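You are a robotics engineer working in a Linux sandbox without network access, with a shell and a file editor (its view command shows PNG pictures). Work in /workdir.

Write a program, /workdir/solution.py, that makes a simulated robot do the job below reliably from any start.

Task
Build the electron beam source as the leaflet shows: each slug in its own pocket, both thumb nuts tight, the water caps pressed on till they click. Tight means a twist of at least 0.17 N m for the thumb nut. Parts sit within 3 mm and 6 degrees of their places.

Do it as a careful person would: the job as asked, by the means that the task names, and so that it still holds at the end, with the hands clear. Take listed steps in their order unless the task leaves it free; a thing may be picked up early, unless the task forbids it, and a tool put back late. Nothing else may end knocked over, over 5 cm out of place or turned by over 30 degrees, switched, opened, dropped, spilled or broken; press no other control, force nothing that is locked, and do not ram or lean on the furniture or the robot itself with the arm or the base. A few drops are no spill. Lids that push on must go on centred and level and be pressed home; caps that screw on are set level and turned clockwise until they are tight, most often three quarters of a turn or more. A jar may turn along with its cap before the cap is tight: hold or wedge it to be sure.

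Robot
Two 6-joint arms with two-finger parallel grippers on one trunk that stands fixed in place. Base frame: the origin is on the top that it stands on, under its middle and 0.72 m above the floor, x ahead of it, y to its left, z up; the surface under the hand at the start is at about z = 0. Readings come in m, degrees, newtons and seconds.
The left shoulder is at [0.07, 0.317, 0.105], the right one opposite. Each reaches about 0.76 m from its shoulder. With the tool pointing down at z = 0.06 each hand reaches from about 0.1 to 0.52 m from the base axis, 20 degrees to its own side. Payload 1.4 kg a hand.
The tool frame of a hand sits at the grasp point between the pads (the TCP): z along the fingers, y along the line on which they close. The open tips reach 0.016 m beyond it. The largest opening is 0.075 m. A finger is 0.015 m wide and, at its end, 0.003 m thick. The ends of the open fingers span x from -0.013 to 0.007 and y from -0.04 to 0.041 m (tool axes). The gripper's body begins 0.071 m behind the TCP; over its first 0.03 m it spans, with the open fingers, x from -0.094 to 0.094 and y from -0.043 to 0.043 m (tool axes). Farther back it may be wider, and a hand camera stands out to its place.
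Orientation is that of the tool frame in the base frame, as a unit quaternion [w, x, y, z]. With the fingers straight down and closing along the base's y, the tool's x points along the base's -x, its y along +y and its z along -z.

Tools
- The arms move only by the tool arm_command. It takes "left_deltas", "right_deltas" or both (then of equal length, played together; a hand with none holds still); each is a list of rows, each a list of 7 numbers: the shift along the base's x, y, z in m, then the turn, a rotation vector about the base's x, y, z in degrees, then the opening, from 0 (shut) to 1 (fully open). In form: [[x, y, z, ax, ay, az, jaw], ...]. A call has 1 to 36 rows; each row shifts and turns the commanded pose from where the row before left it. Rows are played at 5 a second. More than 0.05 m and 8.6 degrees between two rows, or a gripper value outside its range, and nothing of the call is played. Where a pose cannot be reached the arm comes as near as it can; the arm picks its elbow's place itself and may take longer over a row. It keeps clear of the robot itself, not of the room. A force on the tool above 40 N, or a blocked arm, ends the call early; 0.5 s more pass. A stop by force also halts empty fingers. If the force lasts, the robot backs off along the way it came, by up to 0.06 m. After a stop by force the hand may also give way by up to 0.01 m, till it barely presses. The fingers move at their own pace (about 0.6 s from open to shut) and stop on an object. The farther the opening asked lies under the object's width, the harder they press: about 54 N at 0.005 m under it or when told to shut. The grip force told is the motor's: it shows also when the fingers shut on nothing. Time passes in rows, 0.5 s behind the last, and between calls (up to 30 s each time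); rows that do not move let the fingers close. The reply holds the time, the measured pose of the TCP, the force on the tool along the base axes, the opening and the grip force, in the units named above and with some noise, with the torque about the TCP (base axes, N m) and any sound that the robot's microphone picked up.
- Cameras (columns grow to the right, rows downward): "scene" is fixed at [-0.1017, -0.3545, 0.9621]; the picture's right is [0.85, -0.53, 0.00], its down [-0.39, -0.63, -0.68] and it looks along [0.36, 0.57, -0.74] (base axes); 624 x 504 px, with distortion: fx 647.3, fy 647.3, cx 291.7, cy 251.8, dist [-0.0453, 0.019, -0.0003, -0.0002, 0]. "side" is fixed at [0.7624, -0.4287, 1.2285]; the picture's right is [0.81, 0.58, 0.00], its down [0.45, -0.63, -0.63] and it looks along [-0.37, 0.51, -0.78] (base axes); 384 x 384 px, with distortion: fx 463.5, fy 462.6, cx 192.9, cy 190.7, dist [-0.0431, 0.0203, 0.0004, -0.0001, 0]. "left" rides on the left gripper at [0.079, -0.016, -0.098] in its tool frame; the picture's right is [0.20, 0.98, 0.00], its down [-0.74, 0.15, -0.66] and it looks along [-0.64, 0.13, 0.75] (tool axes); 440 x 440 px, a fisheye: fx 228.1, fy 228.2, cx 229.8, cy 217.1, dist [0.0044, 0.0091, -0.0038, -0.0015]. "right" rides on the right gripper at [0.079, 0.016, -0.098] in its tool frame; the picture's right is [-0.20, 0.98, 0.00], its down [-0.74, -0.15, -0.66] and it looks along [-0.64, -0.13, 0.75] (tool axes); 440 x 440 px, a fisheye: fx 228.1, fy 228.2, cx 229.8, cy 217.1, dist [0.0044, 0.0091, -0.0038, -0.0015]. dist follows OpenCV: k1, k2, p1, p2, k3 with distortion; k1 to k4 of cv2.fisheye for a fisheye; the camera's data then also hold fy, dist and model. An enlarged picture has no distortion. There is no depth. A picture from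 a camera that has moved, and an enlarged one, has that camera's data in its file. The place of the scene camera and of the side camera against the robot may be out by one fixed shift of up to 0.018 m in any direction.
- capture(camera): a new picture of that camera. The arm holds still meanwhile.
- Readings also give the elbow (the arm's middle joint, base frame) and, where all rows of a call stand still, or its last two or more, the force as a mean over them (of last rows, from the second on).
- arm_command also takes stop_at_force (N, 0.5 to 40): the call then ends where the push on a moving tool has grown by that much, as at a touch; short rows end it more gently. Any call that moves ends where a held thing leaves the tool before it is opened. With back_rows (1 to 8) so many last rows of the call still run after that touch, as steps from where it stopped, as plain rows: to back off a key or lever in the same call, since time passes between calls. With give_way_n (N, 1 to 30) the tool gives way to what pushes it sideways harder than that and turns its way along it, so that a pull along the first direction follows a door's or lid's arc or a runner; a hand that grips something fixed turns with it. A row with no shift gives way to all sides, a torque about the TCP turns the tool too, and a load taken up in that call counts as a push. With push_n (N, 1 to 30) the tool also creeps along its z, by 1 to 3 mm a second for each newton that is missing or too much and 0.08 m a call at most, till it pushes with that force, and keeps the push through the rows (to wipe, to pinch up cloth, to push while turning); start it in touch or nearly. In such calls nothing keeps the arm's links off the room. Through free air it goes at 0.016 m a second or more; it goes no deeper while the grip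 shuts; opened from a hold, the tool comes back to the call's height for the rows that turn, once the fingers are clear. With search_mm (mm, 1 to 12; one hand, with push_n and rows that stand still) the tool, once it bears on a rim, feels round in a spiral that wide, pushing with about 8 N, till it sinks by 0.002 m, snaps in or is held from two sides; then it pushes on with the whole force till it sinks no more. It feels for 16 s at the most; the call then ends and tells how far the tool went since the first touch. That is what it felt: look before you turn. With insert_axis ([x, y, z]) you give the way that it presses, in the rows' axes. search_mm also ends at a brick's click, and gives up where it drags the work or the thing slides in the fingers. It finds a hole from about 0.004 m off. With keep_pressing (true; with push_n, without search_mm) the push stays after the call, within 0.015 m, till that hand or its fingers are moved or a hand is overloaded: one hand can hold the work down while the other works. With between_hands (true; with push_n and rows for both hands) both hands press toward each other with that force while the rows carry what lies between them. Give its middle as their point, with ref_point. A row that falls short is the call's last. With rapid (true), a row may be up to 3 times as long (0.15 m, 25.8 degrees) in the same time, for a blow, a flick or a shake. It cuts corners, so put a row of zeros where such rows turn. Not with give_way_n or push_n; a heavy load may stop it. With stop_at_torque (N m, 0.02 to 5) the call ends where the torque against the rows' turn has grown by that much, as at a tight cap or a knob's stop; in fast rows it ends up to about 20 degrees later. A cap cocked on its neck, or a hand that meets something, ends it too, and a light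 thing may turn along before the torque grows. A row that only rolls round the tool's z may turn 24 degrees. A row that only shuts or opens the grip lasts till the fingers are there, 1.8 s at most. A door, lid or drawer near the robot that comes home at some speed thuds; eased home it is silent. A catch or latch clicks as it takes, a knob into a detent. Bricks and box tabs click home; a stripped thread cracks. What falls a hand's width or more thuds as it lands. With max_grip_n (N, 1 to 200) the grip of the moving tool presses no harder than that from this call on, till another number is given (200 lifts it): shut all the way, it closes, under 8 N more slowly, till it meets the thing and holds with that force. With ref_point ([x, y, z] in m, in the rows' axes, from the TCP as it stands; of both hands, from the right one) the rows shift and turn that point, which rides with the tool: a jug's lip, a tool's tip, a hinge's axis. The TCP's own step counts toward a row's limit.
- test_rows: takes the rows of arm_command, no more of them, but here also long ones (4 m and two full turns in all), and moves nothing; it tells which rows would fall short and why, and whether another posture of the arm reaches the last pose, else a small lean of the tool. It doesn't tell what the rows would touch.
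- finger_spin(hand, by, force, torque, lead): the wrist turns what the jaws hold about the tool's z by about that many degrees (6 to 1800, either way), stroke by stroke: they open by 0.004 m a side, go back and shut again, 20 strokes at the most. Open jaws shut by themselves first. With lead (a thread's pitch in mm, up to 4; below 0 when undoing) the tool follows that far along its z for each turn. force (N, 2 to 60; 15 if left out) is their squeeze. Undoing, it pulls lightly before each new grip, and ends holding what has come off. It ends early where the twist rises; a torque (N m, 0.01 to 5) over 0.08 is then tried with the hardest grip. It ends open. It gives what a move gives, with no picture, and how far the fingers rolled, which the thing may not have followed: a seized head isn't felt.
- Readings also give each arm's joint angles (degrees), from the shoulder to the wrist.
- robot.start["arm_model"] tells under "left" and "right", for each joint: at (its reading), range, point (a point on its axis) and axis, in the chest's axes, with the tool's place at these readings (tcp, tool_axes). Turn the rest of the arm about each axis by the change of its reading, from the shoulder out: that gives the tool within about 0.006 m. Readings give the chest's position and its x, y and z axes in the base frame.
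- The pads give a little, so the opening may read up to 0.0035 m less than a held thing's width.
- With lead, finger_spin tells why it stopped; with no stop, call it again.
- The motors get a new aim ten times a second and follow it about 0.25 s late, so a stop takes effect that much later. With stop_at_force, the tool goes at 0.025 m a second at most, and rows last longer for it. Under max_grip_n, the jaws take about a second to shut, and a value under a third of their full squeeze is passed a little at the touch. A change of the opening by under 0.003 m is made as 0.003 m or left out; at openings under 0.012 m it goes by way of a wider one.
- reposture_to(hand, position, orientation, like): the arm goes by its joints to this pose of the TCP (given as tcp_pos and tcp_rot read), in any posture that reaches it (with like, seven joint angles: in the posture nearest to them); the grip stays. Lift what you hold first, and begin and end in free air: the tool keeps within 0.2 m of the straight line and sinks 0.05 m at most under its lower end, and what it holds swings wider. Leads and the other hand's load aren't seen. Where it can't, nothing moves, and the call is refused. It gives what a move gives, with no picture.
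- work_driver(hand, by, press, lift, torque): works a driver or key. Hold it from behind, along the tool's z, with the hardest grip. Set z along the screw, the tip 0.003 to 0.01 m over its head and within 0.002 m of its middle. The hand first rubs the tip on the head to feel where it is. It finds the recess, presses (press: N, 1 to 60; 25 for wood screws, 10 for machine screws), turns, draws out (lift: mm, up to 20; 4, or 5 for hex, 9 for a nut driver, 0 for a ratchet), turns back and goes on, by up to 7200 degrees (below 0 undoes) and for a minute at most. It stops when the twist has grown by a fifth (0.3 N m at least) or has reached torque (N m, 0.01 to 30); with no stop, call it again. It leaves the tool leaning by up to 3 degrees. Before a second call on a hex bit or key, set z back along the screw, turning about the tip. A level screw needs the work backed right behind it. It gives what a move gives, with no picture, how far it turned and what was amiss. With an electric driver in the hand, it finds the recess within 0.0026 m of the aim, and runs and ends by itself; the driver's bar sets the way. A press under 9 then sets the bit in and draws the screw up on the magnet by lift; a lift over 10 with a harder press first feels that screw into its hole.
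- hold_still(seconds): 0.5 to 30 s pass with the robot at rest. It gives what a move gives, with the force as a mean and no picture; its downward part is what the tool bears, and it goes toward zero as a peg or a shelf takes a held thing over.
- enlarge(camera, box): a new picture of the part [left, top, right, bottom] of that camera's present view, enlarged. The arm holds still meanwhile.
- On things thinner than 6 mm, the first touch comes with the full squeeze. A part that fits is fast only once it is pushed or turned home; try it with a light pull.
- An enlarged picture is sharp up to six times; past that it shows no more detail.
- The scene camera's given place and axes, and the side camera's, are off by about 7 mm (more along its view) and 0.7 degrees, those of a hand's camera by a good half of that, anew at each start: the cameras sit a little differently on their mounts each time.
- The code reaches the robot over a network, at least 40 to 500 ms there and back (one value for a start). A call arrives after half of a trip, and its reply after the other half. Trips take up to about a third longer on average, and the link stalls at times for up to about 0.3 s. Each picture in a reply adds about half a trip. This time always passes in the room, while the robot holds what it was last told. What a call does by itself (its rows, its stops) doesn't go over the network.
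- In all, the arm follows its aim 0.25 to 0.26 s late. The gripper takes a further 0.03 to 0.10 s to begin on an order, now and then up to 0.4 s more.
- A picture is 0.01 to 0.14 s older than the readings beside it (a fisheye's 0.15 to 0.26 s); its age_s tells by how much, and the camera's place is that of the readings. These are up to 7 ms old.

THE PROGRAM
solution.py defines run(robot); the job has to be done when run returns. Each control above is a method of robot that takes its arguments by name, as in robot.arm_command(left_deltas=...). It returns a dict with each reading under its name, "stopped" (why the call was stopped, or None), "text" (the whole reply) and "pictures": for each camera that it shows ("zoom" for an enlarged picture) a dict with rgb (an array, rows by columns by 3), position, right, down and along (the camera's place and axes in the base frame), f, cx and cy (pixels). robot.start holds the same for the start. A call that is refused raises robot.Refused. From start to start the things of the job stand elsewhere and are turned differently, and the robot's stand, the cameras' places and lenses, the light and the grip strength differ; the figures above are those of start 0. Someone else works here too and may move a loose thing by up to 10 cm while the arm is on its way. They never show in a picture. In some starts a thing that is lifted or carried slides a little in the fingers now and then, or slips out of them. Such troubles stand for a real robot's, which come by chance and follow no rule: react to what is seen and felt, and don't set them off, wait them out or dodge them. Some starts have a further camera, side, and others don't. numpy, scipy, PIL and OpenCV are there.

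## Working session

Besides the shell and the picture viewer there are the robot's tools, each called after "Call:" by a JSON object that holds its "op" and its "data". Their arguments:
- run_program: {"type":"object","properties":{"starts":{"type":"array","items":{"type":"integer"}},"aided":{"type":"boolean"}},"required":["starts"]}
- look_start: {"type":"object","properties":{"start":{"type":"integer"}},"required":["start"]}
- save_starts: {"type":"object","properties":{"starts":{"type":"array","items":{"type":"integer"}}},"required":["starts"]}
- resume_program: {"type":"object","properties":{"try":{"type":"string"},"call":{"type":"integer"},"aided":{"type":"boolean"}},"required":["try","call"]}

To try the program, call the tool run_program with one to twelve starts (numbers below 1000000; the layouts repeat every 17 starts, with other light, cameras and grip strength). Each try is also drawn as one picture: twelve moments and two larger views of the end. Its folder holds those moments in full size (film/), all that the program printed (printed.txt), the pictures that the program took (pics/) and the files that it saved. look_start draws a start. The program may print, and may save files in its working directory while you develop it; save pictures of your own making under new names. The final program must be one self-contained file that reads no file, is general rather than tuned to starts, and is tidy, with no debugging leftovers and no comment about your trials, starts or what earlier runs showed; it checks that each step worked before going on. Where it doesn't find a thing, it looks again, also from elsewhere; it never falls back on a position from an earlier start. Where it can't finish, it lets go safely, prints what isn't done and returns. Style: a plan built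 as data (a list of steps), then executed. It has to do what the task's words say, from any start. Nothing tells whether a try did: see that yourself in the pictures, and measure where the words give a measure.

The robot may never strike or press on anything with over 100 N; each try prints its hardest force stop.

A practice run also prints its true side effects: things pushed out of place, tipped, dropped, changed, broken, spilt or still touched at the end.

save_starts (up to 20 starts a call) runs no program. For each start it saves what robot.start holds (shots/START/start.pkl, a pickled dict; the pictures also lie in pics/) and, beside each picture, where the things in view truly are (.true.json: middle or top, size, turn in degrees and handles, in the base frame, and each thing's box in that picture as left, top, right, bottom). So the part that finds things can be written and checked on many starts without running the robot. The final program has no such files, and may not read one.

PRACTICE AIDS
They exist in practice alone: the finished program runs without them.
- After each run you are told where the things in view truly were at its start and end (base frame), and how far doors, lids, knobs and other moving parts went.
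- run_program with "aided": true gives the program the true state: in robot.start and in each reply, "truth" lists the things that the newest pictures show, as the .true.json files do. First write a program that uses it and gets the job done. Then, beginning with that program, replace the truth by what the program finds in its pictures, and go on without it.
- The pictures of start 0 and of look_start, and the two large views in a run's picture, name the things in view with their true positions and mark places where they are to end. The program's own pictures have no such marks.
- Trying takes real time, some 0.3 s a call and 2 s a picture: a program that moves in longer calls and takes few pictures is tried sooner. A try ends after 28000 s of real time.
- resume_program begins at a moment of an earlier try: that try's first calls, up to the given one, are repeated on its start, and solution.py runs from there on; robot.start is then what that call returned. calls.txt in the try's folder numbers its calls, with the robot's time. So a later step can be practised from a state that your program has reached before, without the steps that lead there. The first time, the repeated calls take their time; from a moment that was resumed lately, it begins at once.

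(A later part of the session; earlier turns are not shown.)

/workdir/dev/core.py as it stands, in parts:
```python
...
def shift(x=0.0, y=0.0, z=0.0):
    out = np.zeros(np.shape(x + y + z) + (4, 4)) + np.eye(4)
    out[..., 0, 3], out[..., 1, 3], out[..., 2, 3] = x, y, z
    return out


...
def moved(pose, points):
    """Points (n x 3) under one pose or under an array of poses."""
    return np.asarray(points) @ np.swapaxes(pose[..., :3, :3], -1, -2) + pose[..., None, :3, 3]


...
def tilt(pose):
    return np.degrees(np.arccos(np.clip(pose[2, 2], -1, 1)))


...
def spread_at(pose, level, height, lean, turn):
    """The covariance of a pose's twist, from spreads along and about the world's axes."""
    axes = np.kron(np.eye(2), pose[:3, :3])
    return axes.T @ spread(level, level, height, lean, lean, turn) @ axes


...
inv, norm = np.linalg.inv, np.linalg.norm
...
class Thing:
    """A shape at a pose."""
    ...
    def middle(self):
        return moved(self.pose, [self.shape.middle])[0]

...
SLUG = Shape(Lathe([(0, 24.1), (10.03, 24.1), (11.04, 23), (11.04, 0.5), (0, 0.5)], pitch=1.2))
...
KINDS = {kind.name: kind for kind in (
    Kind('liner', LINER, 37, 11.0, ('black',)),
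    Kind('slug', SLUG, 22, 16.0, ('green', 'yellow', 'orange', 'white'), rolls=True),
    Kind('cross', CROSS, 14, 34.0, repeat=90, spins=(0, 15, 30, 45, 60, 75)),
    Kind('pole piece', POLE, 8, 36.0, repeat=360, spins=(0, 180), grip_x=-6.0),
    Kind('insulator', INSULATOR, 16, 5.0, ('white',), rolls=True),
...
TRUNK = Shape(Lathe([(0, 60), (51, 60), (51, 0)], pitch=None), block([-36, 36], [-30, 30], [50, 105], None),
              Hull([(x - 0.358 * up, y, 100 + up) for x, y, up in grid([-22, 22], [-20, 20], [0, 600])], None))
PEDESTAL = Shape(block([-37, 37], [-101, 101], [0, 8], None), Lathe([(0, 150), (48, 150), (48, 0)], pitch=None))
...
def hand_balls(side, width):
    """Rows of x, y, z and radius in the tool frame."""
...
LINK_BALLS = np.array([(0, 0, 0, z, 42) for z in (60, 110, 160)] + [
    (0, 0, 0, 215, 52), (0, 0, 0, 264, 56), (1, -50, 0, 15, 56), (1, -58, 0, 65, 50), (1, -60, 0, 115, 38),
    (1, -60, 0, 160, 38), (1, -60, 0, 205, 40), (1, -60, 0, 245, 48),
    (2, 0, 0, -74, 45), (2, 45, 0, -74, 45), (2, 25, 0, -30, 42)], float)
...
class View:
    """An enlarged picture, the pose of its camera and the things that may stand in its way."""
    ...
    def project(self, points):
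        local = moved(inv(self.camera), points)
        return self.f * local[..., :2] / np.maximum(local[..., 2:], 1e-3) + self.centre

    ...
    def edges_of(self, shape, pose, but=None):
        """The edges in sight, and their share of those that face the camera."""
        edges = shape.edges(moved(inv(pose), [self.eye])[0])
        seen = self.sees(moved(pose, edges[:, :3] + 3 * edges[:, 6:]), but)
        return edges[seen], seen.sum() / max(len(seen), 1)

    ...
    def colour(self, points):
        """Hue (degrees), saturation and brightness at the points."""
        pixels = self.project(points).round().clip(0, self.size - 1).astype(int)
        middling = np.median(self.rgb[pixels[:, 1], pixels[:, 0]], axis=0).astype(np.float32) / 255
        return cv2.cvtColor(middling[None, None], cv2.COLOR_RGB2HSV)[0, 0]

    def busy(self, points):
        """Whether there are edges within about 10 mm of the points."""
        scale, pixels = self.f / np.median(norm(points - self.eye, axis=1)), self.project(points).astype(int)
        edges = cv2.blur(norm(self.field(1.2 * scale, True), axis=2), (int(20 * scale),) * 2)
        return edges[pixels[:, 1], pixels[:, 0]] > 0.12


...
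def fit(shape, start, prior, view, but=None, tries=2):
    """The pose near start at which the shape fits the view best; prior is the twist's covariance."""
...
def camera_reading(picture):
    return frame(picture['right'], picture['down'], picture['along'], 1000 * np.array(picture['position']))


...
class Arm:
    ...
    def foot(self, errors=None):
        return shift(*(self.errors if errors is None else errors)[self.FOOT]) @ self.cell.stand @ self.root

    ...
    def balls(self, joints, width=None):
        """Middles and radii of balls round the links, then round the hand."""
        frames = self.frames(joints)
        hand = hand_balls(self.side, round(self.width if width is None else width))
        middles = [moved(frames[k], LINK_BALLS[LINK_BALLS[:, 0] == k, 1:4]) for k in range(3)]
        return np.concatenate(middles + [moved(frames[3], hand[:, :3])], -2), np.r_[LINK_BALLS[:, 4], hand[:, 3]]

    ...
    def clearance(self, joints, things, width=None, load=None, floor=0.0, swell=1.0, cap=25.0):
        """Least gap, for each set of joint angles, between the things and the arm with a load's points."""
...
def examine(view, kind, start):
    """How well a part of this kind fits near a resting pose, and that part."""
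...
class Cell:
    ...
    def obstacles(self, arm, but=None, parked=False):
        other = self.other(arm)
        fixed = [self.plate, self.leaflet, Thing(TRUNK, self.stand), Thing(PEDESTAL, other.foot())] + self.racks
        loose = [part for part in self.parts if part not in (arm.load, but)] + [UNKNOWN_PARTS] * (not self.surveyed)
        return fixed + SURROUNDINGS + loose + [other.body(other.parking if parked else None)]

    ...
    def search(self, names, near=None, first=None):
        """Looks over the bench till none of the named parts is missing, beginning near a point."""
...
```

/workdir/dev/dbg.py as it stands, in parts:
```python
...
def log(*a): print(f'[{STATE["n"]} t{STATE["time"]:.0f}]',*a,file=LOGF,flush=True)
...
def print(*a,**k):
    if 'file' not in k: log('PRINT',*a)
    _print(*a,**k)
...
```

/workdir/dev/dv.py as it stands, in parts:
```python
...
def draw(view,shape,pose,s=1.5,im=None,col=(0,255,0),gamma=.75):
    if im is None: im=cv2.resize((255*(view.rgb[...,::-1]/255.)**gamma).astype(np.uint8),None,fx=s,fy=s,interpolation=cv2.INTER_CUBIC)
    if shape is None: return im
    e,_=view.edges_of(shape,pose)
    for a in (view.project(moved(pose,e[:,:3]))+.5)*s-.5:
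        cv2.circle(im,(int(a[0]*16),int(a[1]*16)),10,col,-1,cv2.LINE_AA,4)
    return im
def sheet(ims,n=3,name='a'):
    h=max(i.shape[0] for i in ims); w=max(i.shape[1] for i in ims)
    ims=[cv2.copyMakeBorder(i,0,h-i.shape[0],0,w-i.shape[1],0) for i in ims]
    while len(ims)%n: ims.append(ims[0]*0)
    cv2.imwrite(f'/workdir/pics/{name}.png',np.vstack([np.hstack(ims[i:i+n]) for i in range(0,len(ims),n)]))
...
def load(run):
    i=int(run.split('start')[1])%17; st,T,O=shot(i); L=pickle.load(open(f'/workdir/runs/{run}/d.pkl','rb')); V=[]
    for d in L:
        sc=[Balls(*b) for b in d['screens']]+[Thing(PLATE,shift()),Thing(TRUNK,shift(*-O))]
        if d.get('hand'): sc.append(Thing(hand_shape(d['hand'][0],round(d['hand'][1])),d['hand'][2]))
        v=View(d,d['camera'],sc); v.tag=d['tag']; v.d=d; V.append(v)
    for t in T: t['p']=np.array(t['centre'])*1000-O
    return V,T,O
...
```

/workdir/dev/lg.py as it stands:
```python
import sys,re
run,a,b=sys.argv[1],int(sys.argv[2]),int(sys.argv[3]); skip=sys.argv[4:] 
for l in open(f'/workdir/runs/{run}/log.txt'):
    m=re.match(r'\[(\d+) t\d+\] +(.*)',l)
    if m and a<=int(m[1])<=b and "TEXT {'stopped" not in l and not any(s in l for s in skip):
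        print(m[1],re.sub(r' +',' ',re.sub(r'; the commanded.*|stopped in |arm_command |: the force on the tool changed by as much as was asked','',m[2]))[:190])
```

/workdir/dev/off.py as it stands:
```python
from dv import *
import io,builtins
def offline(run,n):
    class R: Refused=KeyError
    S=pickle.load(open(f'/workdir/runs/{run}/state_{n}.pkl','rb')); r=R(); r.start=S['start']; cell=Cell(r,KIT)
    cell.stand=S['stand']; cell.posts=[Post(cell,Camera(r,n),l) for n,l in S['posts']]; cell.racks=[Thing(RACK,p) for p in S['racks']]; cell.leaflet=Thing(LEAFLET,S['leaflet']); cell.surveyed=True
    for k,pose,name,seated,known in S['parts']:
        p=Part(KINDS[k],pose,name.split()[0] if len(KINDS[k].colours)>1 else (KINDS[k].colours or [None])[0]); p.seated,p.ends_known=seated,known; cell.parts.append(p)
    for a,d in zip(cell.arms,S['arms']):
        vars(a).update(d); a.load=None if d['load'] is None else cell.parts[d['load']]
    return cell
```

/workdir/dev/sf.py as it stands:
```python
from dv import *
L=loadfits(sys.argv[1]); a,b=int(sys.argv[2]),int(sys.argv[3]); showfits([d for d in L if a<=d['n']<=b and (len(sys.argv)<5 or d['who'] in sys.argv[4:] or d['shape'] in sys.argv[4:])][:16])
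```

```bash
cd /workdir/dev; cat > t15.py <<'E'
from off import *
cell=offline('022_start11',295); arm=cell.arms[0]; arm.errors=np.zeros(24)
G=pickle.load(open('/workdir/runs/024_start11/guard.pkl','rb'))
trunk=Thing(TRUNK,cell.stand); ped=Thing(PEDESTAL,arm.foot())
def gaps(j,w=30):
    m,r=arm.balls(j[None],w); m=m[0]; n=len(LINK_BALLS)
    t=trunk.gaps(m,r,200); p=ped.gaps(m[n:],r[n:],200); own=norm(m[n:,None]-m[None,:4],axis=-1)-r[n:,None]-r[:4]
    return f'trunk {t.min():.0f} (ball {t.argmin()} z{m[t.argmin(),2]:.0f})', f'ped {p.min():.0f} (ball {n+p.argmin()}) own {own.min():.0f} {np.unravel_index(own.argmin(),own.shape)[1]}'
A=[]
for js,bad,t in G:
    j=js[3]
    if not bad or bad[0]>6: A.append(('free',j.round(),gaps(j)[1]))
    else: A.append(('BLOCK',j.round(),gaps(j)[1]))
    if bad and bad[0]>6: print('mast',js[bad[0]-2].round(),gaps(js[bad[0]-2])[0],gaps(js[bad[0]-1])[0])
for a in sorted(A,key=lambda a:float(a[2].split()[1]))[:30]: print(*a)
print(gaps(np.array([-115,-16,131,83,-6,30.]),52),gaps(np.array([-117,-17,132,84,-6,30.]),44), len(hand_balls('left',30))+len(LINK_BALLS))
E
python t15.py
```

```text
mast [-104.   -6.  128.   83.   -0.    0.] trunk 1 (ball 12 z203) trunk 6 (ball 12 z203)
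mast [-96.  -2. 124.  83.  -0.   0.] trunk -0 (ball 12 z203) trunk -17 (ball 12 z203)
mast [-92.  10. 129.  66.  -0.   0.] trunk -17 (ball 12 z133) trunk -26 (ball 12 z133)
mast [-96.   3. 120.  83.  -0.   0.] trunk -2 (ball 12 z203) trunk -20 (ball 12 z203)
mast [-84.  16. 122.  68.  -0.   0.] trunk -5 (ball 104 z61) trunk -26 (ball 114 z50)
mast [-96.   9. 112.  84.  -0.   0.] trunk -5 (ball 12 z203) trunk -25 (ball 12 z203)
mast [-80.  23. 111.  71.  -0.   0.] trunk 10 (ball 104 z61) trunk -11 (ball 104 z61)
mast [-84.  -1. 130.  51.  -0.   0.] trunk 1 (ball 104 z101) trunk -18 (ball 104 z101)
mast [-88.  17. 102.  86.  -0.   0.] trunk -8 (ball 94 z109) trunk -16 (ball 114 z120)
mast [-92.  -6. 118.  68.  -0.   0.] trunk -2 (ball 114 z160) trunk -11 (ball 104 z171)
mast [-84.  31.  99.  75.  -0.   0.] trunk -7 (ball 116 z65) trunk -38 (ball 74 z30)
mast [-84.   8. 121.  51.  -0.   0.] trunk -2 (ball 110 z101) trunk -18 (ball 107 z101)
mast [-88. -16. 144.  27.  -0.   0.] trunk -9 (ball 96 z98) trunk -23 (ball 54 z41)
mast [-92.   3. 109.  68.  -0.   0.] trunk -3 (ball 114 z160) trunk -21 (ball 114 z160)
mast [-92. -21. 130.  45.  -0.   0.] trunk 6 (ball 54 z111) trunk -11 (ball 114 z187)
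mast [-100.  -19.  109.   65.   -0.    0.] trunk 1 (ball 114 z277) trunk -5 (ball 94 z266)
mast [-84.  39.  86.  80.  -0.   0.] trunk 3 (ball 92 z58) trunk -35 (ball 68 z31)
mast [-84.  16. 111.  53.  -0.   0.] trunk 2 (ball 110 z101) trunk -26 (ball 66 z40)
mast [-84.  -6. 136.  25.  -0.   0.] trunk -1 (ball 110 z98) trunk -20 (ball 68 z46)
mast [-88.  12. 100.  69.  -0.   0.] trunk 7 (ball 72 z110) trunk -9 (ball 54 z100)
mast [-88. -11. 123.  43.  -0.   0.] trunk 6 (ball 72 z108) trunk -8 (ball 60 z101)
mast [-100.  -11.  102.   63.   -0.    0.] trunk -6 (ball 114 z277) trunk -26 (ball 114 z277)
mast [-84.  26.  97.  57.  -0.   0.] trunk 8 (ball 110 z101) trunk -9 (ball 110 z101)
mast [-84.   5. 125.  25.  -0.   0.] trunk 4 (ball 110 z98) trunk -17 (ball 110 z98)
mast [-92.  23.  85.  72.  -0.   0.] trunk -7 (ball 62 z100) trunk -10 (ball 52 z91)
mast [-92.  -0. 114.  42.  -0.   0.] trunk -10 (ball 62 z98) trunk -24 (ball 118 z157)
mast [-96.   0.  93.  62.  -0.   0.] trunk 6 (ball 118 z247) trunk -13 (ball 118 z247)
BLOCK [-20. -66. 160.  61.  -0.   0.] ped -93 (ball 122) own -14 0
BLOCK [-20. -58. 159.  54.  -0.   0.] ped -93 (ball 122) own -5 0
BLOCK [-20. -50. 158.  47.  -0.   0.] ped -93 (ball 122) own 7 0
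BLOCK [-20. -40. 155.  39.  -0.   0.] ped -93 (ball 122) own 25 0
BLOCK [-20. -29. 150.  59.  -0.   0.] ped -47 (ball 122) own -29 0
BLOCK [-20. -23. 147.  56.  -0.   0.] ped -47 (ball 122) own -20 0
BLOCK [-20. -17. 144.  54.  -0.   0.] ped -47 (ball 122) own -9 0
BLOCK [-20. -60. 143.  72.  -0.   0.] ped -23 (ball 122) own -44 0
BLOCK [-20. -54. 143.  67.  -0.   0.] ped -23 (ball 122) own -41 0
BLOCK [-20. -49. 142.  62.  -0.   0.] ped -23 (ball 122) own -30 0
BLOCK [-20. -41. 140.  56.  -0.   0.] ped -23 (ball 122) own -8 0
BLOCK [-20.   2. 138.  65.  -0.   0.] ped -12 (ball 122) own -25 0
BLOCK [-20. -10. 138.  52.  -0.   0.] ped 4 (ball 122) own 10 0
BLOCK [-20. -27. 150.  32.  -0.   0.] ped 6 (ball 122) own 50 0
free [-20. -30. 136.  50.  -0.   0.] ped 6 (ball 122) own 23 0
BLOCK [-20.   6. 134.  65.  -0.   0.] ped 7 (ball 122) own -11 0
BLOCK [-20. -32. 135.  76.  -0.   0.] ped 23 (ball 122) own -21 1
BLOCK [-20. -27. 133.  74.  -0.   0.] ped 23 (ball 122) own -14 0
free [-20. -22. 130.  72.  -0.   0.] ped 23 (ball 122) own -5 0
free [-20.  10. 129.  66.  -0.   0.] ped 27 (ball 122) own 4 0
free [-20. -15. 125.  69.  -0.   0.] ped 31 (ball 122) own 13 0
free [-20.  -6. 128.  83.  -0.   0.] ped 32 (ball 22) own -14 1
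free [-20.  -1. 130.  51.  -0.   0.] ped 43 (ball 122) own 37 0
free [-20. -50. 120.  85.  -0.   0.] ped 46 (ball 32) own 7 1
free [-20. -16. 144.  27.  -0.   0.] ped 46 (ball 122) own 75 0
free [-20. -21. 130.  45.  -0.   0.] ped 46 (ball 122) own 53 0
free [-20.  -2. 124.  83.  -0.   0.] ped 52 (ball 23) own -3 1
free [-20.  16. 122.  68.  -0.   0.] ped 56 (ball 122) own 27 0
free [-20.  -6. 118.  68.  -0.   0.] ped 58 (ball 122) own 40 0
free [-20. -46. 119.  82.  -0.   0.] ped 64 (ball 52) own 10 1
('trunk 41 (ball 12 z225)', 'ped 17 (ball 23) own 29 0') ('trunk 49 (ball 12 z224)', 'ped 12 (ball 23) own 25 0') 127
```

```bash
cd /workdir/dev; cat > t16.py <<'E'
from off import *
import re
cell=offline('022_start11',296); arm=cell.arms[0]; part=[p for p in cell.parts if p.name=='yellow slug'][0]
things=cell.obstacles(arm,part,True)
for l in open('/workdir/runs/023_start11/log.txt'):
    m=re.search(r' T (\S+) (\S+) \[(.*?)\] (\S+) (.*)',l)
    if not m or int(m[1])<20: continue
    j=np.array(m[3].split(),float); js=np.linspace(arm.joints,j,12)[1:]; b=re.search(r'row (\d+)',m[5]); k=int(b[1])-1 if b else 10
    G=[arm.clearance(j[None],[t],28,cap=40)[0] for t in things]
    e=arm.errors; arm.errors=np.zeros(24); out=[]
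    for q in (js[max(k-1,0)],js[k]):
        mm,r=arm.balls(q[None],30); mm=mm[0][14:]; p=Thing(PEDESTAL,arm.foot()).gaps(mm,r[14:],200); i=p.argmin(); out.append((round(p.min()),moved(inv(arm.foot()),mm[[i]])[0].round(),r[14+i]))
    arm.errors=e
    print(m[1],m[2],'blocked' if b else 'FREE',k,*out[0],'|',*out[1],'worst',int(np.argmin(G)),round(min(G)),round(max(G)))
print(arm.errors.round(1))
E
python t16.py
```

```text
20 240 blocked 6 19 [-55. -41.  50.] 1.5 | 17 [-54. -39.  45.] 1.5 worst 0 -3 -3
20 255 blocked 1 27 [-57. -51.  81.] 2.0 | 25 [-57. -49.  75.] 2.0 worst 0 10 10
20 270 blocked 0 26 [-57. -51.  81.] 2.0 | 26 [-57. -51.  81.] 2.0 worst 0 17 17
20 285 blocked 0 26 [-57. -50.  81.] 2.0 | 26 [-57. -50.  81.] 2.0 worst 0 4 4
20 300 blocked 0 25 [-56. -49.  81.] 2.0 | 25 [-56. -49.  81.] 2.0 worst 5 -12 -10
30 225 FREE 10 11 [-48. -36.  33.] 1.5 | 8 [-46. -35.  29.] 1.5 worst 0 -12 -12
30 240 blocked 8 17 [-54. -38.  41.] 1.5 | 14 [-53. -36.  36.] 1.5 worst 0 -1 -1
30 255 blocked 5 20 [-56. -40.  56.] 1.5 | 17 [-56. -37.  51.] 1.5 worst 0 7 7
30 270 blocked 2 26 [-57. -50.  75.] 2.0 | 24 [-57. -46.  66.] 1.5 worst 0 16 16
30 285 blocked 0 26 [-57. -51.  80.] 2.0 | 26 [-57. -51.  80.] 2.0 worst 0 10 10
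30 300 blocked 0 25 [-56. -50.  80.] 2.0 | 25 [-56. -50.  80.] 2.0 worst 0 -3 -3
38 225 FREE 10 16 [-54. -38.  34.] 1.5 | 14 [-52. -36.  29.] 1.5 worst 0 -2 -2
38 240 blocked 9 15 [-53. -36.  37.] 1.5 | 12 [-52. -33.  32.] 1.5 worst 0 3 3
38 255 blocked 5 22 [-57. -43.  56.] 1.5 | 19 [-56. -40.  51.] 1.5 worst 0 8 8
38 270 blocked 5 21 [-57. -41.  55.] 1.5 | 18 [-56. -38.  50.] 1.5 worst 2 9 11
38 285 blocked 1 27 [-57. -52.  80.] 2.0 | 25 [-57. -50.  74.] 2.0 worst 0 10 10
38 300 blocked 0 26 [-56. -51.  80.] 2.0 | 26 [-56. -51.  80.] 2.0 worst 0 6 6
45 225 FREE 10 11 [-49. -36.  38.] 1.5 | 8 [-47. -34.  34.] 1.5 worst 0 0 0
45 240 blocked 9 16 [-55. -36.  42.] 1.5 | 13 [-53. -33.  37.] 1.5 worst 0 5 5
45 255 blocked 5 23 [-58. -44.  58.] 1.5 | 21 [-57. -42.  53.] 1.5 worst 2 2 4
45 270 blocked 4 24 [-57. -45.  62.] 1.5 | 22 [-57. -43.  57.] 1.5 worst 2 -11 4
45 285 blocked 4 22 [-57. -44.  60.] 1.5 | 20 [-57. -41.  54.] 1.5 worst 2 -8 1
45 300 blocked 0 26 [-56. -51.  80.] 2.0 | 26 [-56. -51.  80.] 2.0 worst 0 -3 -3
45 315 blocked 0 25 [-55. -51.  79.] 2.0 | 25 [-55. -51.  79.] 2.0 worst 0 -9 -9
[ 0.5  0.1 -0.7 -1.8 -1.7 -5.1  0.  -0.  -0.   0.   0.   0.  -3.7 -2.  -1.   1.  -0.4 -0.4 -0.   0.3  0.1  0.6  0.1  0.1]
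```

```bash
cd /workdir/dev; python - <<'E'
import pickle
s=pickle.load(open('/workdir/shots/11/start.pkl','rb'))
print(s.keys()); 
for side in ('left',):
    m=s['arm_model'][side]
    for k,v in m.items(): print(k,v)
E
ls ../runs/022_start11/film ../runs/022_start11/pics | tail -12
```

```text
dict_keys(['stopped', 'text', 'time', 'left_tcp_pos', 'left_tcp_rot', 'left_contact_force', 'left_wrist_torque', 'left_width', 'left_grasp_force', 'left_joint angles', 'left_elbow', 'right_tcp_pos', 'right_tcp_rot', 'right_contact_force', 'right_wrist_torque', 'right_width', 'right_grasp_force', 'right_joint angles', 'right_elbow', 'chest position', 'chest axes', 'head pan, tilt', 'pictures', 'arm_model'])
at [0.27, 24.91, 0.01, 72.49, 82.94, 89.72, 0.49]
range [[-148.0, 173.0], [-88.0, 118.0], [0.0, 0.0], [2.0, 175.0], [-88.0, 88.0], [2.0, 178.0], [-118.0, 118.0]]
point [[0.06, 0.3, -0.0409], [0.08, 0.2999, 0.0], [0.08, 0.2999, 0.0], [0.1912, 0.2994, 0.2395], [0.4419, 0.2982, 0.2675], [0.4809, 0.298, 0.1932], [0.4412, 0.2981, 0.1582]]
axis [[0.0, 0.0, -1.0], [0.0046, 1.0, 0.0], [0.0, 0.0, 0.0], [0.0046, 1.0, 0.0], [0.0046, 1.0, 0.0], [1.0, -0.0046, -0.0058], [0.0058, 0.0048, 1.0]]
slides [False, False, False, False, False, False, False]
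tcp [0.3965, 0.2973, 0.0274]
tool_axes [[-1.0, -0.004, 0.0058], [-0.004, 1.0, -0.0048], [-0.0058, -0.0048, -1.0]]
387_zoom.json
387_zoom.png
389_zoom.json
389_zoom.png
395_zoom.json
395_zoom.png
397_zoom.json
397_zoom.png
402_zoom.json
402_zoom.png
404_zoom.json
404_zoom.png
```

```bash
cd /workdir/dev; python - <<'E'
import pickle
s=pickle.load(open('/workdir/shots/11/start.pkl','rb'))
m=s['arm_model']['right']; print(m['range'],m['axis'][0])
E
python st.py 022 | cut -c1-420; python lg.py 022_start1 315 405 "look_at_plate" TEXT STATE | cut -c1-170
```

```text
[[-148.0, 173.0], [-88.0, 118.0], [0.0, 0.0], [2.0, 175.0], [-88.0, 88.0], [2.0, 178.0], [-118.0, 118.0]] [0.0, 0.0, 1.0]
1 grip 50 132:low liner 3.8; feel -1.1; 337:low piece 12.4; feel 5.8; 381:low piece 8.7
2 grip 52 feel -1.9; 203:low liner 5.0; feel -0.6; tight0.04/0.39; tight0.04/0.42; snap18.5@-3.3; snap15.8@-5.7
3 grip 59 125:slid LINER 0.74 [2, 0, 3, 0, 0, 0]
4 grip 55 115:low liner 4.1; feel -1.9
5 grip 52 206:slid LINER 0.88 [2, 1, 3, 0, 0, 0]; 215:low liner 3.8; feel 0.1; 245:low liner 3.9; feel -0.8; tight0.04/0.4; tight0.04/0.45; snap17.1@-2.7; snap21.4@-5.4
6 grip 53 tight0.01/0.42; tight0.04/0.43; 768:low cap 13.4; feel 0.4; snap20.9@-4.0
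7 grip 51 158:slid LINER 0.95 [-1, 0, 2, 4, -2, 0]; 370:low piece 4.3; 488:low emitter 12.0; feel 0.0; tight0.04/0.35; tight0.01/0.42; snap11.6@-1.0; snap13.6@-2.6
8 grip 57 140:slid LINER 0.76 [1, 0, 4, 0, 0, 0]; tight0.04/0.35; tight0.04/0.41; snap16.6@-3.0; snap14.7@-2.4
9 grip 50 109:low liner 3.4; feel -2.3; 362:low piece 6.2; tight0.02/0.36; tight0.05/0.43; 772:low cap 6.3; snap19.9@-2.9; snap17.1@-3.7
10 grip 60 415:low piece 4.3; 533:low emitter 12.3; feel 0.9; tight0.04/0.4; tight0.06/0.39; snap17.6@-1.8; 940:low cap 14.7; feel 1.3
11 grip 54 
12 grip 59 376:low piece 3.1; tight0.03/0.41; tight0.03/0.41; snap13.5@-2.0; snap21.4@-5.3
{'liner': 48, 'slug': 40, 'cross': 9, 'piece': 27, 'insulator': 16, 'emitter': 8, 'nut': 16, 'cap': 23}
liner 48 off [1.3 1.4 1.5] tilt [2.  2.1 3.1 3.2]
slug 40 off [1.7 1.8 2.1] tilt [1.1 1.6 1.6 2.4]
cross 9 off [1.3 1.4 1.5] tilt [0.4 0.5 0.7 0.7]
piece 18 off [ 1.4  1.4 27. ] tilt [ 0.4  0.5  0.6 11.7]
insulator 16 off [0.7 0.8 0.8] tilt [0.4 0.5 0.5 0.7]
emitter 8 off [1.2 1.2 1.3] tilt [1.6 1.7 2.  2.4]
nut 48 off [0.9 1.  1.1] tilt [0.7 0.8 0.9 0.9]
cap 15 off [1.7 1.8 1.8] tilt [1.  1.5 2.1 3. ]
319 TAKE pole piece 7.8 49.6
322 fit inspect_load POLE 0.84 sh0.74 [-0.4 -0.6 0.2 0.5 -0. 0.2] at [14.9 82.9 56.4]
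330 fit inspect_load POLE 0.81 sh0.68 [ 0. 0. 0. -0. -0. 0.1] at [13.2 82.9 26.6]
337 STOP row 3 (right hand)
337 LOWER pole piece 12.4 -2.4
338 STOP row 5 (right hand): it sank and bears again, or is held from two sides
338 FEEL_IN pole piece 5.8
338 PRINT pole piece: the pole piece stops 6 mm short
341 fit inspect_load POLE 0.87 sh0.74 [-2.3 -0.2 0.3 -0.1 2.7 0.2] at [ 9.3 85.6 54. ]
341 LEG pole piece right cost 27 hold 33 from [0. 0. 0.] to [15. 85. 12.] j [ -1. -214. 187. 206. 0. 0.] [ 61. 41. 62. 57. -28. -56.]
344 fit inspect_load POLE 0.74 sh0.75 [-0.1 0. -0.1 0.1 0.2 -0. ] at [ 9.1 81.6 48.4]
352 fit inspect_load POLE 0.85 sh0.75 [ 0.1 0. -0. 0.1 -0. -0. ] at [15.2 84.7 29.9]
359 LOWER pole piece 0.5 0.9
364 fit locate POLE 0.87 sh0.71 [-0.3 -0.7 -0.1 0. -0. -0.1] at [14.7 84.3 11.9]
364 LOCATE pole piece True [-0.3 -0.7 -0.1 0. -0. -0.1]
364 LEG pole piece right cost 38 hold 10 from [ 109.5 -250. 5. ] to [-220. -115. 0.] j [ 10. 29. 81. 57. -1. -10.] [ 80. -10. 129. 61. 10. 101.]
366 fit confirm POLE 0.81 sh0.68 [ 0.3 -1.8 -1.6 -0.2 0.1 0.2] at [ 109.8 -251.8 3.4]
368 fit confirm POLE 0.84 sh0.68 [-0. 0.5 -0.6 -0.1 -0.1 0. ] at [ 110.5 -250.7 4.3]
374 TAKE pole piece 7.8 50.1
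376 fit inspect_load POLE 0.89 sh0.60 [ 0.2 0.5 0.6 -0.1 0.3 0.2] at [-219.3 -114.8 54.8]
381 STOP row 3 (right hand)
381 LOWER pole piece 8.7 0.9
385 fit confirm POLE 0.71 sh0.92 [-0.8 -1.5 0.3 0.4 -0.4 0. ] at [-220.8 -116.5 0.3]
385 LEG pole piece right cost 18 hold 0 from [-221.2 -117.1 0. ] to [ 15. -85. 12.] j [ 65. -8. 129. 57. 0. -65.] [ 36. 31. 78. 68. 1. -35.]
387 fit confirm POLE 0.80 sh1.00 [ 4.4 0.1 1. 0.5 0.3 -0.2] at [-216.7 -116.9 1. ]
389 fit confirm POLE 0.81 sh1.00 [-0.6 0.9 1.6 0.2 0. 0. ] at [-217.2 -117. 1.8]
397 TAKE pole piece 7.8 49.9
398 STOP row 6 (right hand): the held thing left the tool
398 PRINT pole piece: the right arm was stopped: row 6 (right hand): the held thing left the tool
398 PRINT LOST pole piece [-116.7 -77.3 72.8]
```

```bash
cd /workdir/runs; for i in 2 5 7 8 9 10 12; do echo "== $i"; grep PRINT 022_start$i/log.txt | grep -v "all done" | cut -c1-150; done; cd ../dev; python lg.py 022_start5 0 100 look_at_plate TEXT STATE find_mount | grep -i "cap" | cut -c1-150
```

```text
== 2
[57 t76] PRINT missing {} leaflet [247.3   3.3   0.    0.    0.    0.9]
[175 t248] PRINT liner: the liner was not where it had been
== 5
[158 t372] PRINT missing {'blue cap': 1} leaflet [ 233.3 -112.6    0.     0.     0.    -3.9]
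[258 t564] PRINT liner: the right hand is held up by something
[266 t576] PRINT liner: the right hand is held up by something
[950 t1801] PRINT blue cap: no blue cap is found
[1066 t2089] PRINT blue cap: no blue cap is found
[1180 t2369] PRINT blue cap: no blue cap is found
== 7
[60 t87] PRINT missing {} leaflet [235.7  37.8   0.    0.    0.   -1. ]
== 8
[71 t130] PRINT missing {} leaflet [234.1  15.2   0.    0.    0.   -2.2]
== 9
[59 t88] PRINT missing {} leaflet [241.    1.8   0.    0.    0.    0.6]
== 10
[79 t164] PRINT missing {} leaflet [217.  -65.1   0.    0.    0.   -1.4]
== 12
[56 t91] PRINT missing {} leaflet [220.8  46.7   0.    0.    0.    7.6]
[654 t1095] PRINT nut: the nut was not where it had been
[827 t1410] PRINT blue cap: the blue cap does not click
49 fit detect CAP 0.94 sh1.00 [ 0. -0.1 -0. -0. 0.5 0. ] at [-168.6 -5.3 8.8]
55 fit detect CAP 0.62 sh1.00 [-0. 0. 0. 1.2 -0.1 -1.9] at [-96.8 322.3 8.8]
```

```bash
cd /workdir/dev; grep "CAP" ../runs/022_start5/log.txt | cut -c1-150 | tr -s ' ' | head -20; python lg.py 022_start5 250 275 look_at_plate TEXT STATE | cut -c1-150; python lg.py 022_start11 0 130 look_at_plate TEXT STATE find_mount | grep -i "slug" | cut -c1-150;  python sf.py 022_start5 0 1300 CAP
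```

```text
[49 t74] fit detect CAP 0.94 sh1.00 [ 0. -0.1 -0. -0. 0.5 0. ] at [-168.6 -5.3 8.8]
[55 t74] fit detect CAP 0.62 sh1.00 [-0. 0. 0. 1.2 -0.1 -1.9] at [-96.8 322.3 8.8]
[146 t343] fit detect CAP 0.59 sh0.62 [ 1.7 -5.7 0.2 0.9 -5.4 1.4] at [ 72.1 241.5 9. ]
[842 t1507] fit detect CAP 0.49 sh1.00 [ 2.5 1.1 -0.2 2.2 -1. 1. ] at [-93.2 322. 8.7]
[865 t1559] fit detect CAP 0.59 sh0.96 [-0.5 0.2 0.5 0.2 0. 0.5] at [-126.2 -16.1 9.4]
[915 t1708] fit detect CAP 0.61 sh1.00 [ 0. -0.1 0. 1.4 -0.2 -2. ] at [-96.7 322.2 8.8]
[960 t1805] fit detect CAP 0.62 sh1.00 [-0.1 0. 0. 1.1 -0.1 -2.1] at [-96.9 322.3 8.8]
[974 t1836] fit detect CAP 0.33 sh1.00 [-2.3 -6.5 -0. 0. 0.1 -0. ] at [-98.1 330.1 -0. ]
[982 t1851] fit detect CAP 0.62 sh0.92 [-0.4 6.3 0.5 -0.6 -0. 0.2] at [-124.4 -106.2 9.4]
[983 t1851] fit detect CAP 0.60 sh0.97 [-0.7 2. 0.5 0.3 0. -0.3] at [-126.4 -15. 9.3]
[1072 t2094] fit detect CAP 0.40 sh1.00 [ 0.1 0.5 0.1 1.9 -1.3 1.4] at [-96. 321.6 9. ]
[1078 t2094] fit detect CAP 0.62 sh1.00 [ 0. -0. 0. 1.3 -0.2 -2. ] at [-96.8 322.2 8.8]
[1209 t2421] fit detect CAP 0.58 sh0.97 [-0.4 0.4 0.3 -0.3 -0. 0.2] at [-126.7 -105.6 9.2]
[1210 t2421] fit detect CAP 0.59 sh0.98 [-0.4 -5.7 0.4 -0.7 -0. -0.3] at [-126.7 -100.1 9.2]
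[1226 t2473] fit detect CAP 0.71 sh1.00 [-0.5 0.5 0. -0.5 0. -1.6] at [-93.6 325.4 8.9]
[1231 t2486] fit confirm CAP 0.66 sh1.00 [-5.3 -0.9 -0.1 -0.2 0.1 -0.2] at [-98.8 324.5 8.8]
[1234 t2494] fit confirm CAP 0.94 sh1.00 [-0. -5.3 0.2 0.6 -0. -0.1] at [-95.8 341.4 9. ]
[1236 t2496] fit confirm CAP 0.86 sh1.00 [-0.1 -1. 0. -0.2 -0. 0.1] at [-95.9 340.1 8.8]
[1253 t2521] fit inspect_load CAP 0.93 sh0.64 [ 0.5 0.6 -1.8 0.6 0.7 0.2] at [99.8 36.4 74.2]
[1257 t2524] fit inspect_load CAP 0.95 sh0.64 [ 0.2 -0.2 0. -0.2 -0.5 -0.1] at [100.2 35.1 60.6]
251 fit locate LINER 0.89 sh0.87 [ 0.5 0.1 0.1 0.7 -1.3 -0.1] at [ -9.5 -24.9 43.2]
251 LOCATE liner True [ 0.1 0.5 0.1 1.4 -0.1 -0.1]
251 LEG liner right cost 22 hold 20 from [-210.8 220.1 0. ] to [-10. 25. 43.1] j [82. 45. 62. 51. 9. 23.] [49. 19. 94. 44. -1. -5.]
255 fit confirm LINER 0.85 sh1.00 [0.3 2.7 2.5 0.6 0.1 1.2] at [-210.5 222.8 2.5]
257 fit confirm LINER 0.87 sh1.00 [-0.9 0.7 1. 0.2 -0. 1.8] at [-211.4 222. 1.1]
258 PRINT liner: the right hand is held up by something
261 LEG liner right cost 22 hold 20 from [-211.4 221.4 0.2] to [-10. 25. 43.1] j [ 84. 45. 61. 52. -11. -33.] [49. 19. 94. 44. -1. -5.]
263 fit confirm LINER 0.84 sh1.00 [0.9 0.4 1. 0. 0. 0.3] at [-210.5 221.8 1.1]
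265 fit confirm LINER 0.82 sh1.00 [-0.1 0.2 0.8 0.1 -0. -2.4] at [-210.8 221.7 1. ]
266 PRINT liner: the right hand is held up by something
269 LEG liner left cost 24 hold 10 from [-210.8 221.4 0.3] to [-10. 25. 43.1] j [-44. -9. 139. 60. -3. 20.] [-37. 31. 79. 70. -10. 85.]
273 fit confirm LINER 0.97 sh1.00 [ 0.5 -4.5 1.3 -0.5 -0.3 0.1] at [-210.3 216.9 1.7]
275 fit confirm LINER 0.94 sh1.00 [ 0.5 -1.5 1.1 -0.2 -0.1 1.9] at [-210.6 216.7 1.6]
37 fit detect SLUG 0.39 sh1.00 [ 4.4 1. 0. 0.1 -0.5 -1.7] at [168.7 -21.3 0. ]
43 fit detect SLUG 0.84 sh1.00 [-0. 0.1 -0. 0.3 -0.1 4.4] at [144.4 357.1 -0. ]
44 fit detect SLUG 0.79 sh1.00 [-0. 0.1 -0. 0.1 -0. 2.2] at [-158.4 22. -0. ]
54 fit detect SLUG 0.86 sh1.00 [-0.1 0. -0. 0.4 0.1 1.1] at [-270. 341.9 -0. ]
```

View /workdir/pics/a.png

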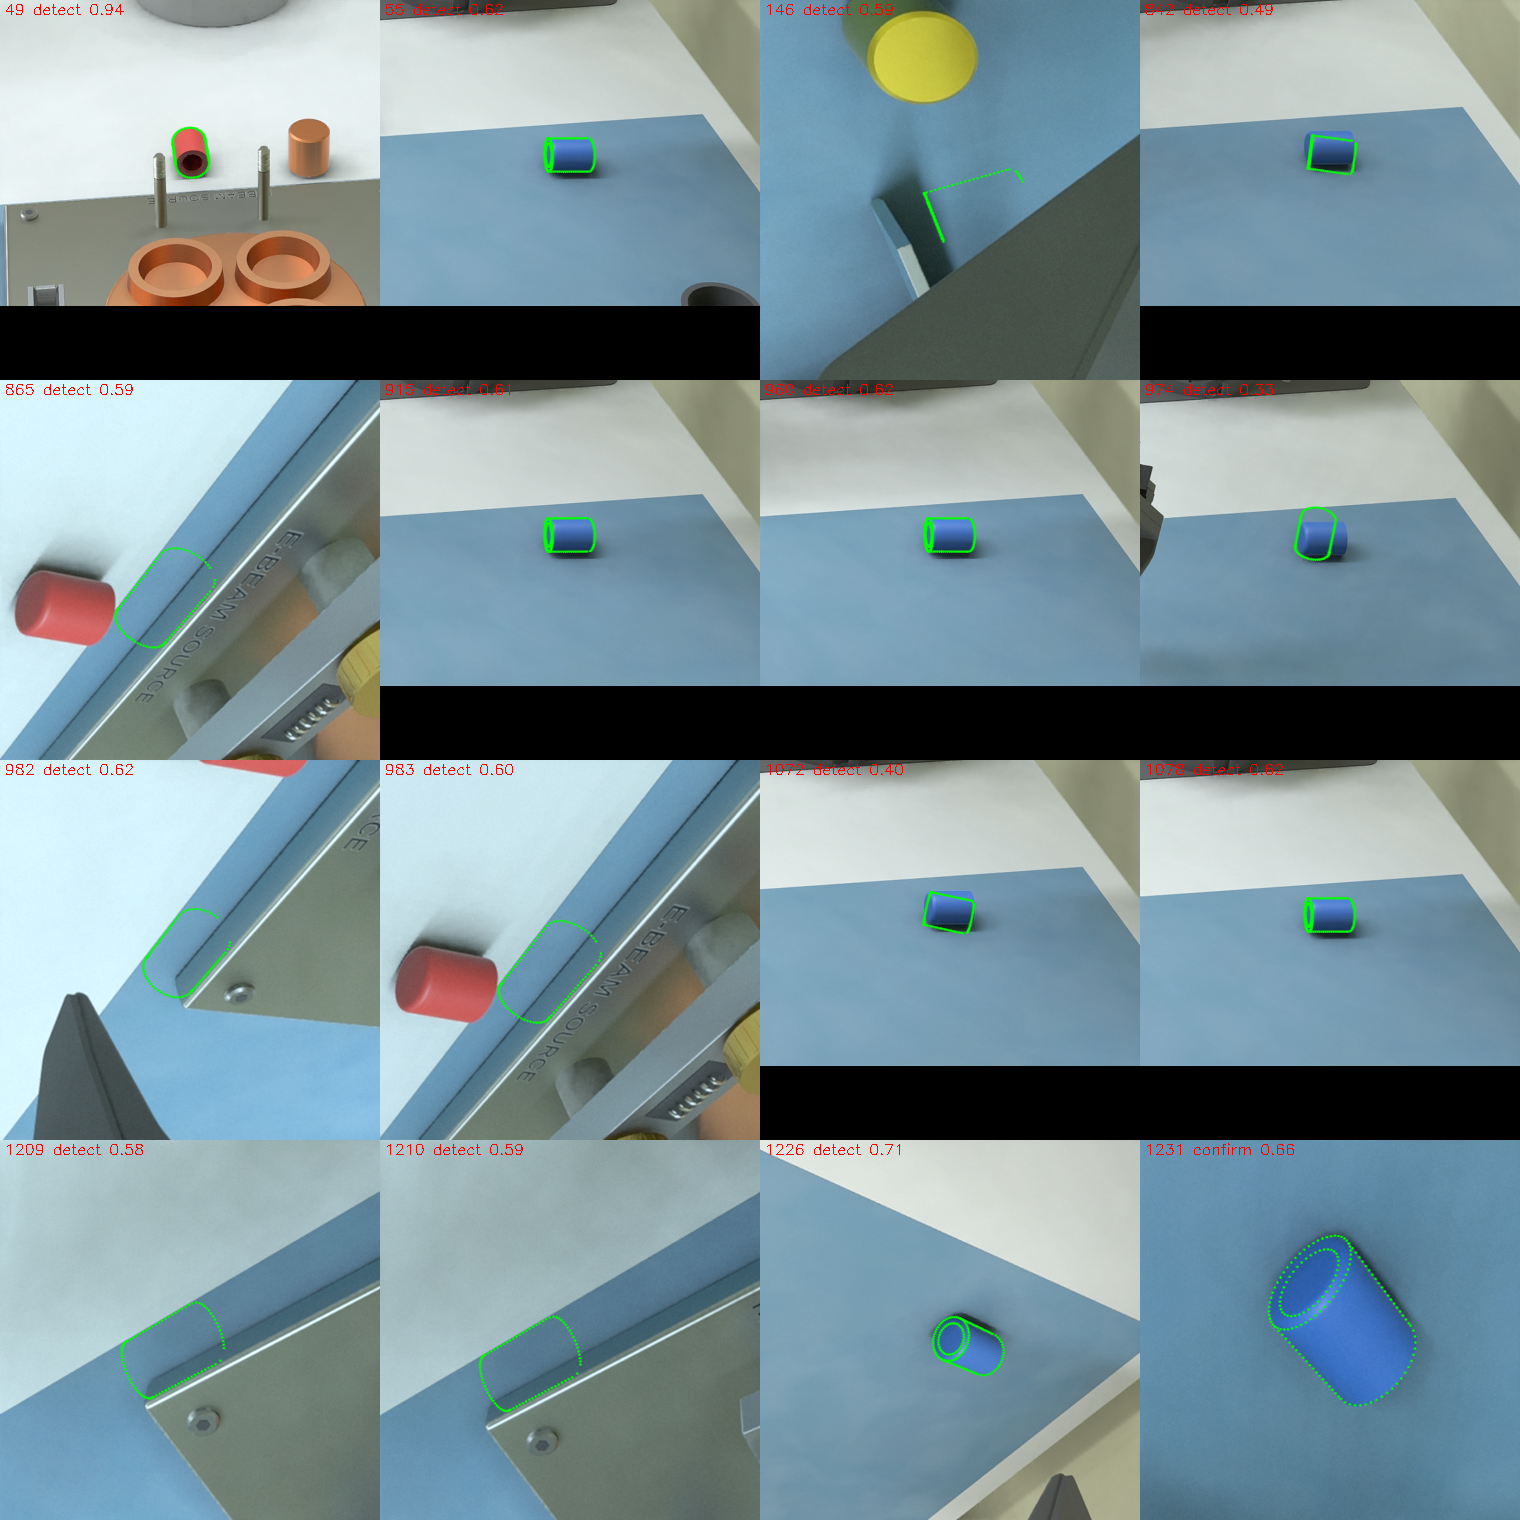

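```bash
cd /workdir/dev; cat > t17.py <<'E'
from off import *
import glob
run='022_start11'; cell=offline(run,295); P=np.array([137,127,0.]); ims=[]
for f in sorted(glob.glob(f'/workdir/runs/{run}/pics/*_zoom.json')):
    p=json.load(open(f)); n=int(f.split('/')[-1][:3])
    if n>130 or 'position' not in p: continue
    p['rgb']=cv2.imread(f[:-4]+'png')[...,::-1].copy(); cam=camera_reading(p)
    post=[q for q in cell.posts if norm(q.camera.reading[:3,3]-cam[:3,3])<1]
    if not post: continue
    v=View(p,post[0].lens); u=v.project(P[None]+[0,0,12])[0]
    if (u>20).all() and (u<v.size-20).all() and v.f/norm(P-v.eye)>.9:
        s,part=examine(v,KINDS['slug'],shift(*P)); fi=fit(SLUG,shift(*P),spread_at(shift(),3,.5,.5,8),v); pts=P+[0,0,12]+0.7*(moved(shift(),v.edges_of(SLUG,fi.pose)[0][:,:3])-[0,0,12])
        print(n,post[0].camera.name,round(s,2),part and part.name,round(fi.score,2),v.colour(pts),v.busy(P[None]+[0,0,8]))
        im=draw(v,SLUG,fi.pose,1.0); a=(u-60).astype(int).clip(0); ims.append(cv2.resize(im[a[1]:a[1]+120,a[0]:a[0]+120],(300,300)))
sheet(ims[:10],5)
E
python t17.py; grep "missing" ../runs/022_start11/printed.txt
```

```text
46 scene 0.91 orange slug 0.91 [20.67  0.74  0.47] [ True]
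47 scene 0.88 orange slug 0.88 [20.88  0.75  0.47] [ True]
50 scene 0.84 orange slug 0.85 [21.03  0.74  0.46] [ True]
58 scene 0.88 orange slug 0.88 [20.98  0.75  0.48] [ True]
70 side 0.87 orange slug 0.87 [21.36  0.71  0.73] [ True]
80 side 0.86 orange slug 0.86 [21.53  0.71  0.73] [ True]
127 side 0.87 orange slug 0.87 [20.47  0.75  0.44] [ True]
missing {'orange slug': 1} leaflet [215.5  27.    0.    0.    0.    4. ]
```

View /workdir/pics/a.png

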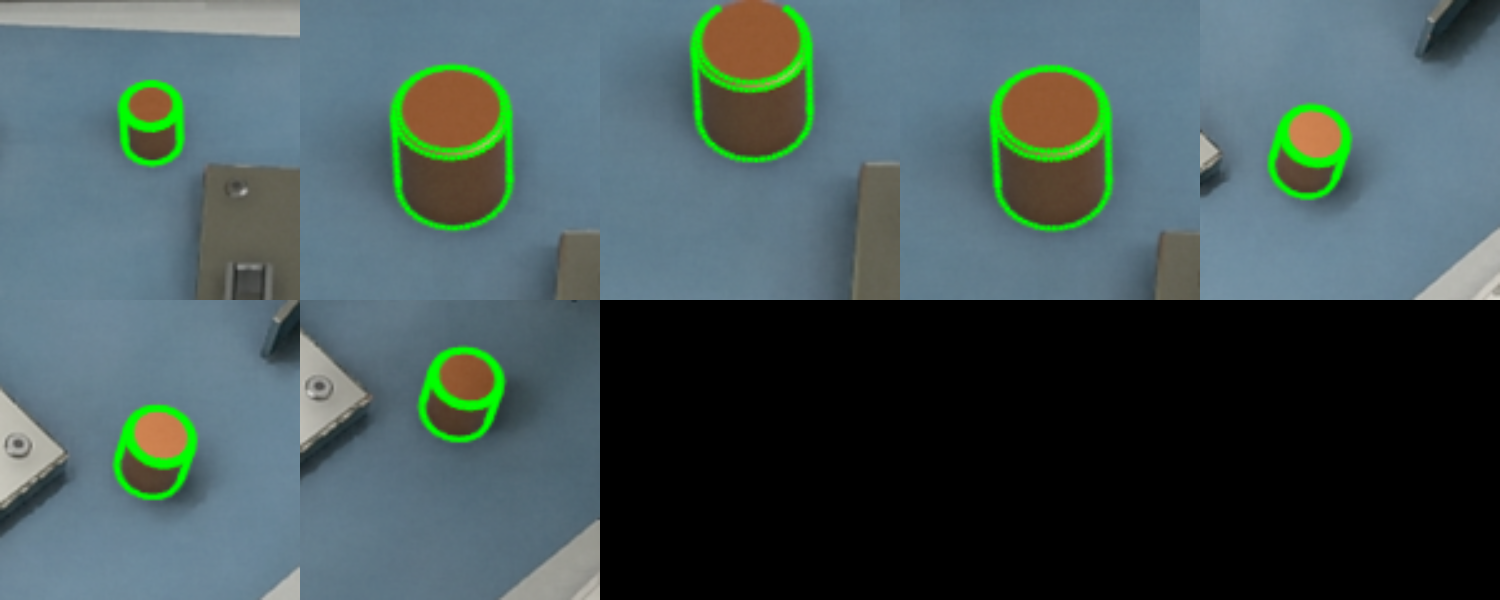

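```bash
cd /workdir/dev; python - <<'E'
from off import *
cell=offline('022_start11',295)
for p in cell.parts: print(p.name,p.middle.round(),round(tilt(p.pose)),end='; ')
E
python lg.py 022_start11 0 130 look_at_plate TEXT STATE find_mount | grep detect | cut -c1-110
```

```text
red cap [139. 127.  11.] 0; liner [-10. -25.  52.] 0; liner [40. 25. 52.] 0; insulator [167. -23.   9.] 0; liner [-10.  25.  52.] 0; liner [ 40. -25.  52.] 0; green slug [40. 25. 59.] 0; white slug [-158.   22.   12.] 0; blue cap [-97. 155.   9.] 90; cross [124. 238.  26.] 0; nut [ -63. -117.    6.] 0; emitter [-192.  -75.    7.] 0; insulator [-126. -325.    9.] 0; pole piece [ 110. -180.   38.] 0; pole piece [ 110. -250.   38.] 0; yellow slug [-270.  342.   12.] 0; nut [  68. -319.    6.] 0; 36 fit detect CAP 0.90 sh1.00 [-0.3 -0. 0.2 -0. 0.1 19.4] at [138.8 127.1 0.2]
37 fit detect SLUG 0.39 sh1.00 [ 4.4 1. 0. 0.1 -0.5 -1.7] at [168.7 -21.3 0. ]
38 fit detect LINER 0.94 sh1.00 [ 0.1 -0.1 -0. 0.2 -0.3 1.3] at [ 23.4 282.2 -0. ]
39 fit detect LINER 0.94 sh1.00 [ 0.1 0. -0. 0. -0.4 2.7] at [ 14.5 136.2 -0. ]
40 fit detect INSULATOR 0.86 sh1.00 [ 0.2 0.2 -0. -0.4 -0.2 1.6] at [166.6 -22.6 -0. ]
41 fit detect LINER 0.94 sh1.00 [ 0.1 -0. -0. 0. -0.1 -0.3] at [ 39.1 357. -0. ]
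42 fit detect LINER 0.93 sh1.00 [ 0.1 -0.1 -0. -0. -0.4 -0.4] at [-139.3 84.3 -0. ]
43 fit detect SLUG 0.84 sh1.00 [-0. 0.1 -0. 0.3 -0.1 4.4] at [144.4 357.1 -0. ]
44 fit detect SLUG 0.79 sh1.00 [-0. 0.1 -0. 0.1 -0. 2.2] at [-158.4 22. -0. ]
45 fit detect CAP 0.81 sh1.00 [ 0. -0. -0. -0.1 0.1 -0.6] at [-104.8 147.3 8.8]
46 fit detect CROSS 0.77 sh1.00 [ 0.4 0.2 0. 0.5 -0.8 -0.1] at [124.1 238.1 0. ]
48 fit detect NUT 0.91 sh0.90 [-0.1 -0.2 -0. 0.5 0.1 2.3] at [ -63.1 -117.5 -0. ]
49 fit detect EMITTER 0.85 sh1.00 [-0. 0.1 0. 0.6 0.5 -0.1] at [-192. -74.7 0. ]
51 fit detect INSULATOR 0.87 sh1.00 [-0.3 0.1 -0. 0.2 -0.1 5.3] at [-126.5 -325.3 -0. ]
52 fit detect FULL_RACK 0.88 sh1.00 [-0. 0.1 -0. 0.1 -0.1 0. ] at [ 110.3 -215.4 -0. ]
54 fit detect SLUG 0.86 sh1.00 [-0.1 0. -0. 0.4 0.1 1.1] at [-270. 341.9 -0. ]
62 fit detect NUT 0.85 sh1.00 [ 0.1 -0.1 -0. -1.1 -0.2 2.1] at [ 68.2 -318.9 -0. ]
```

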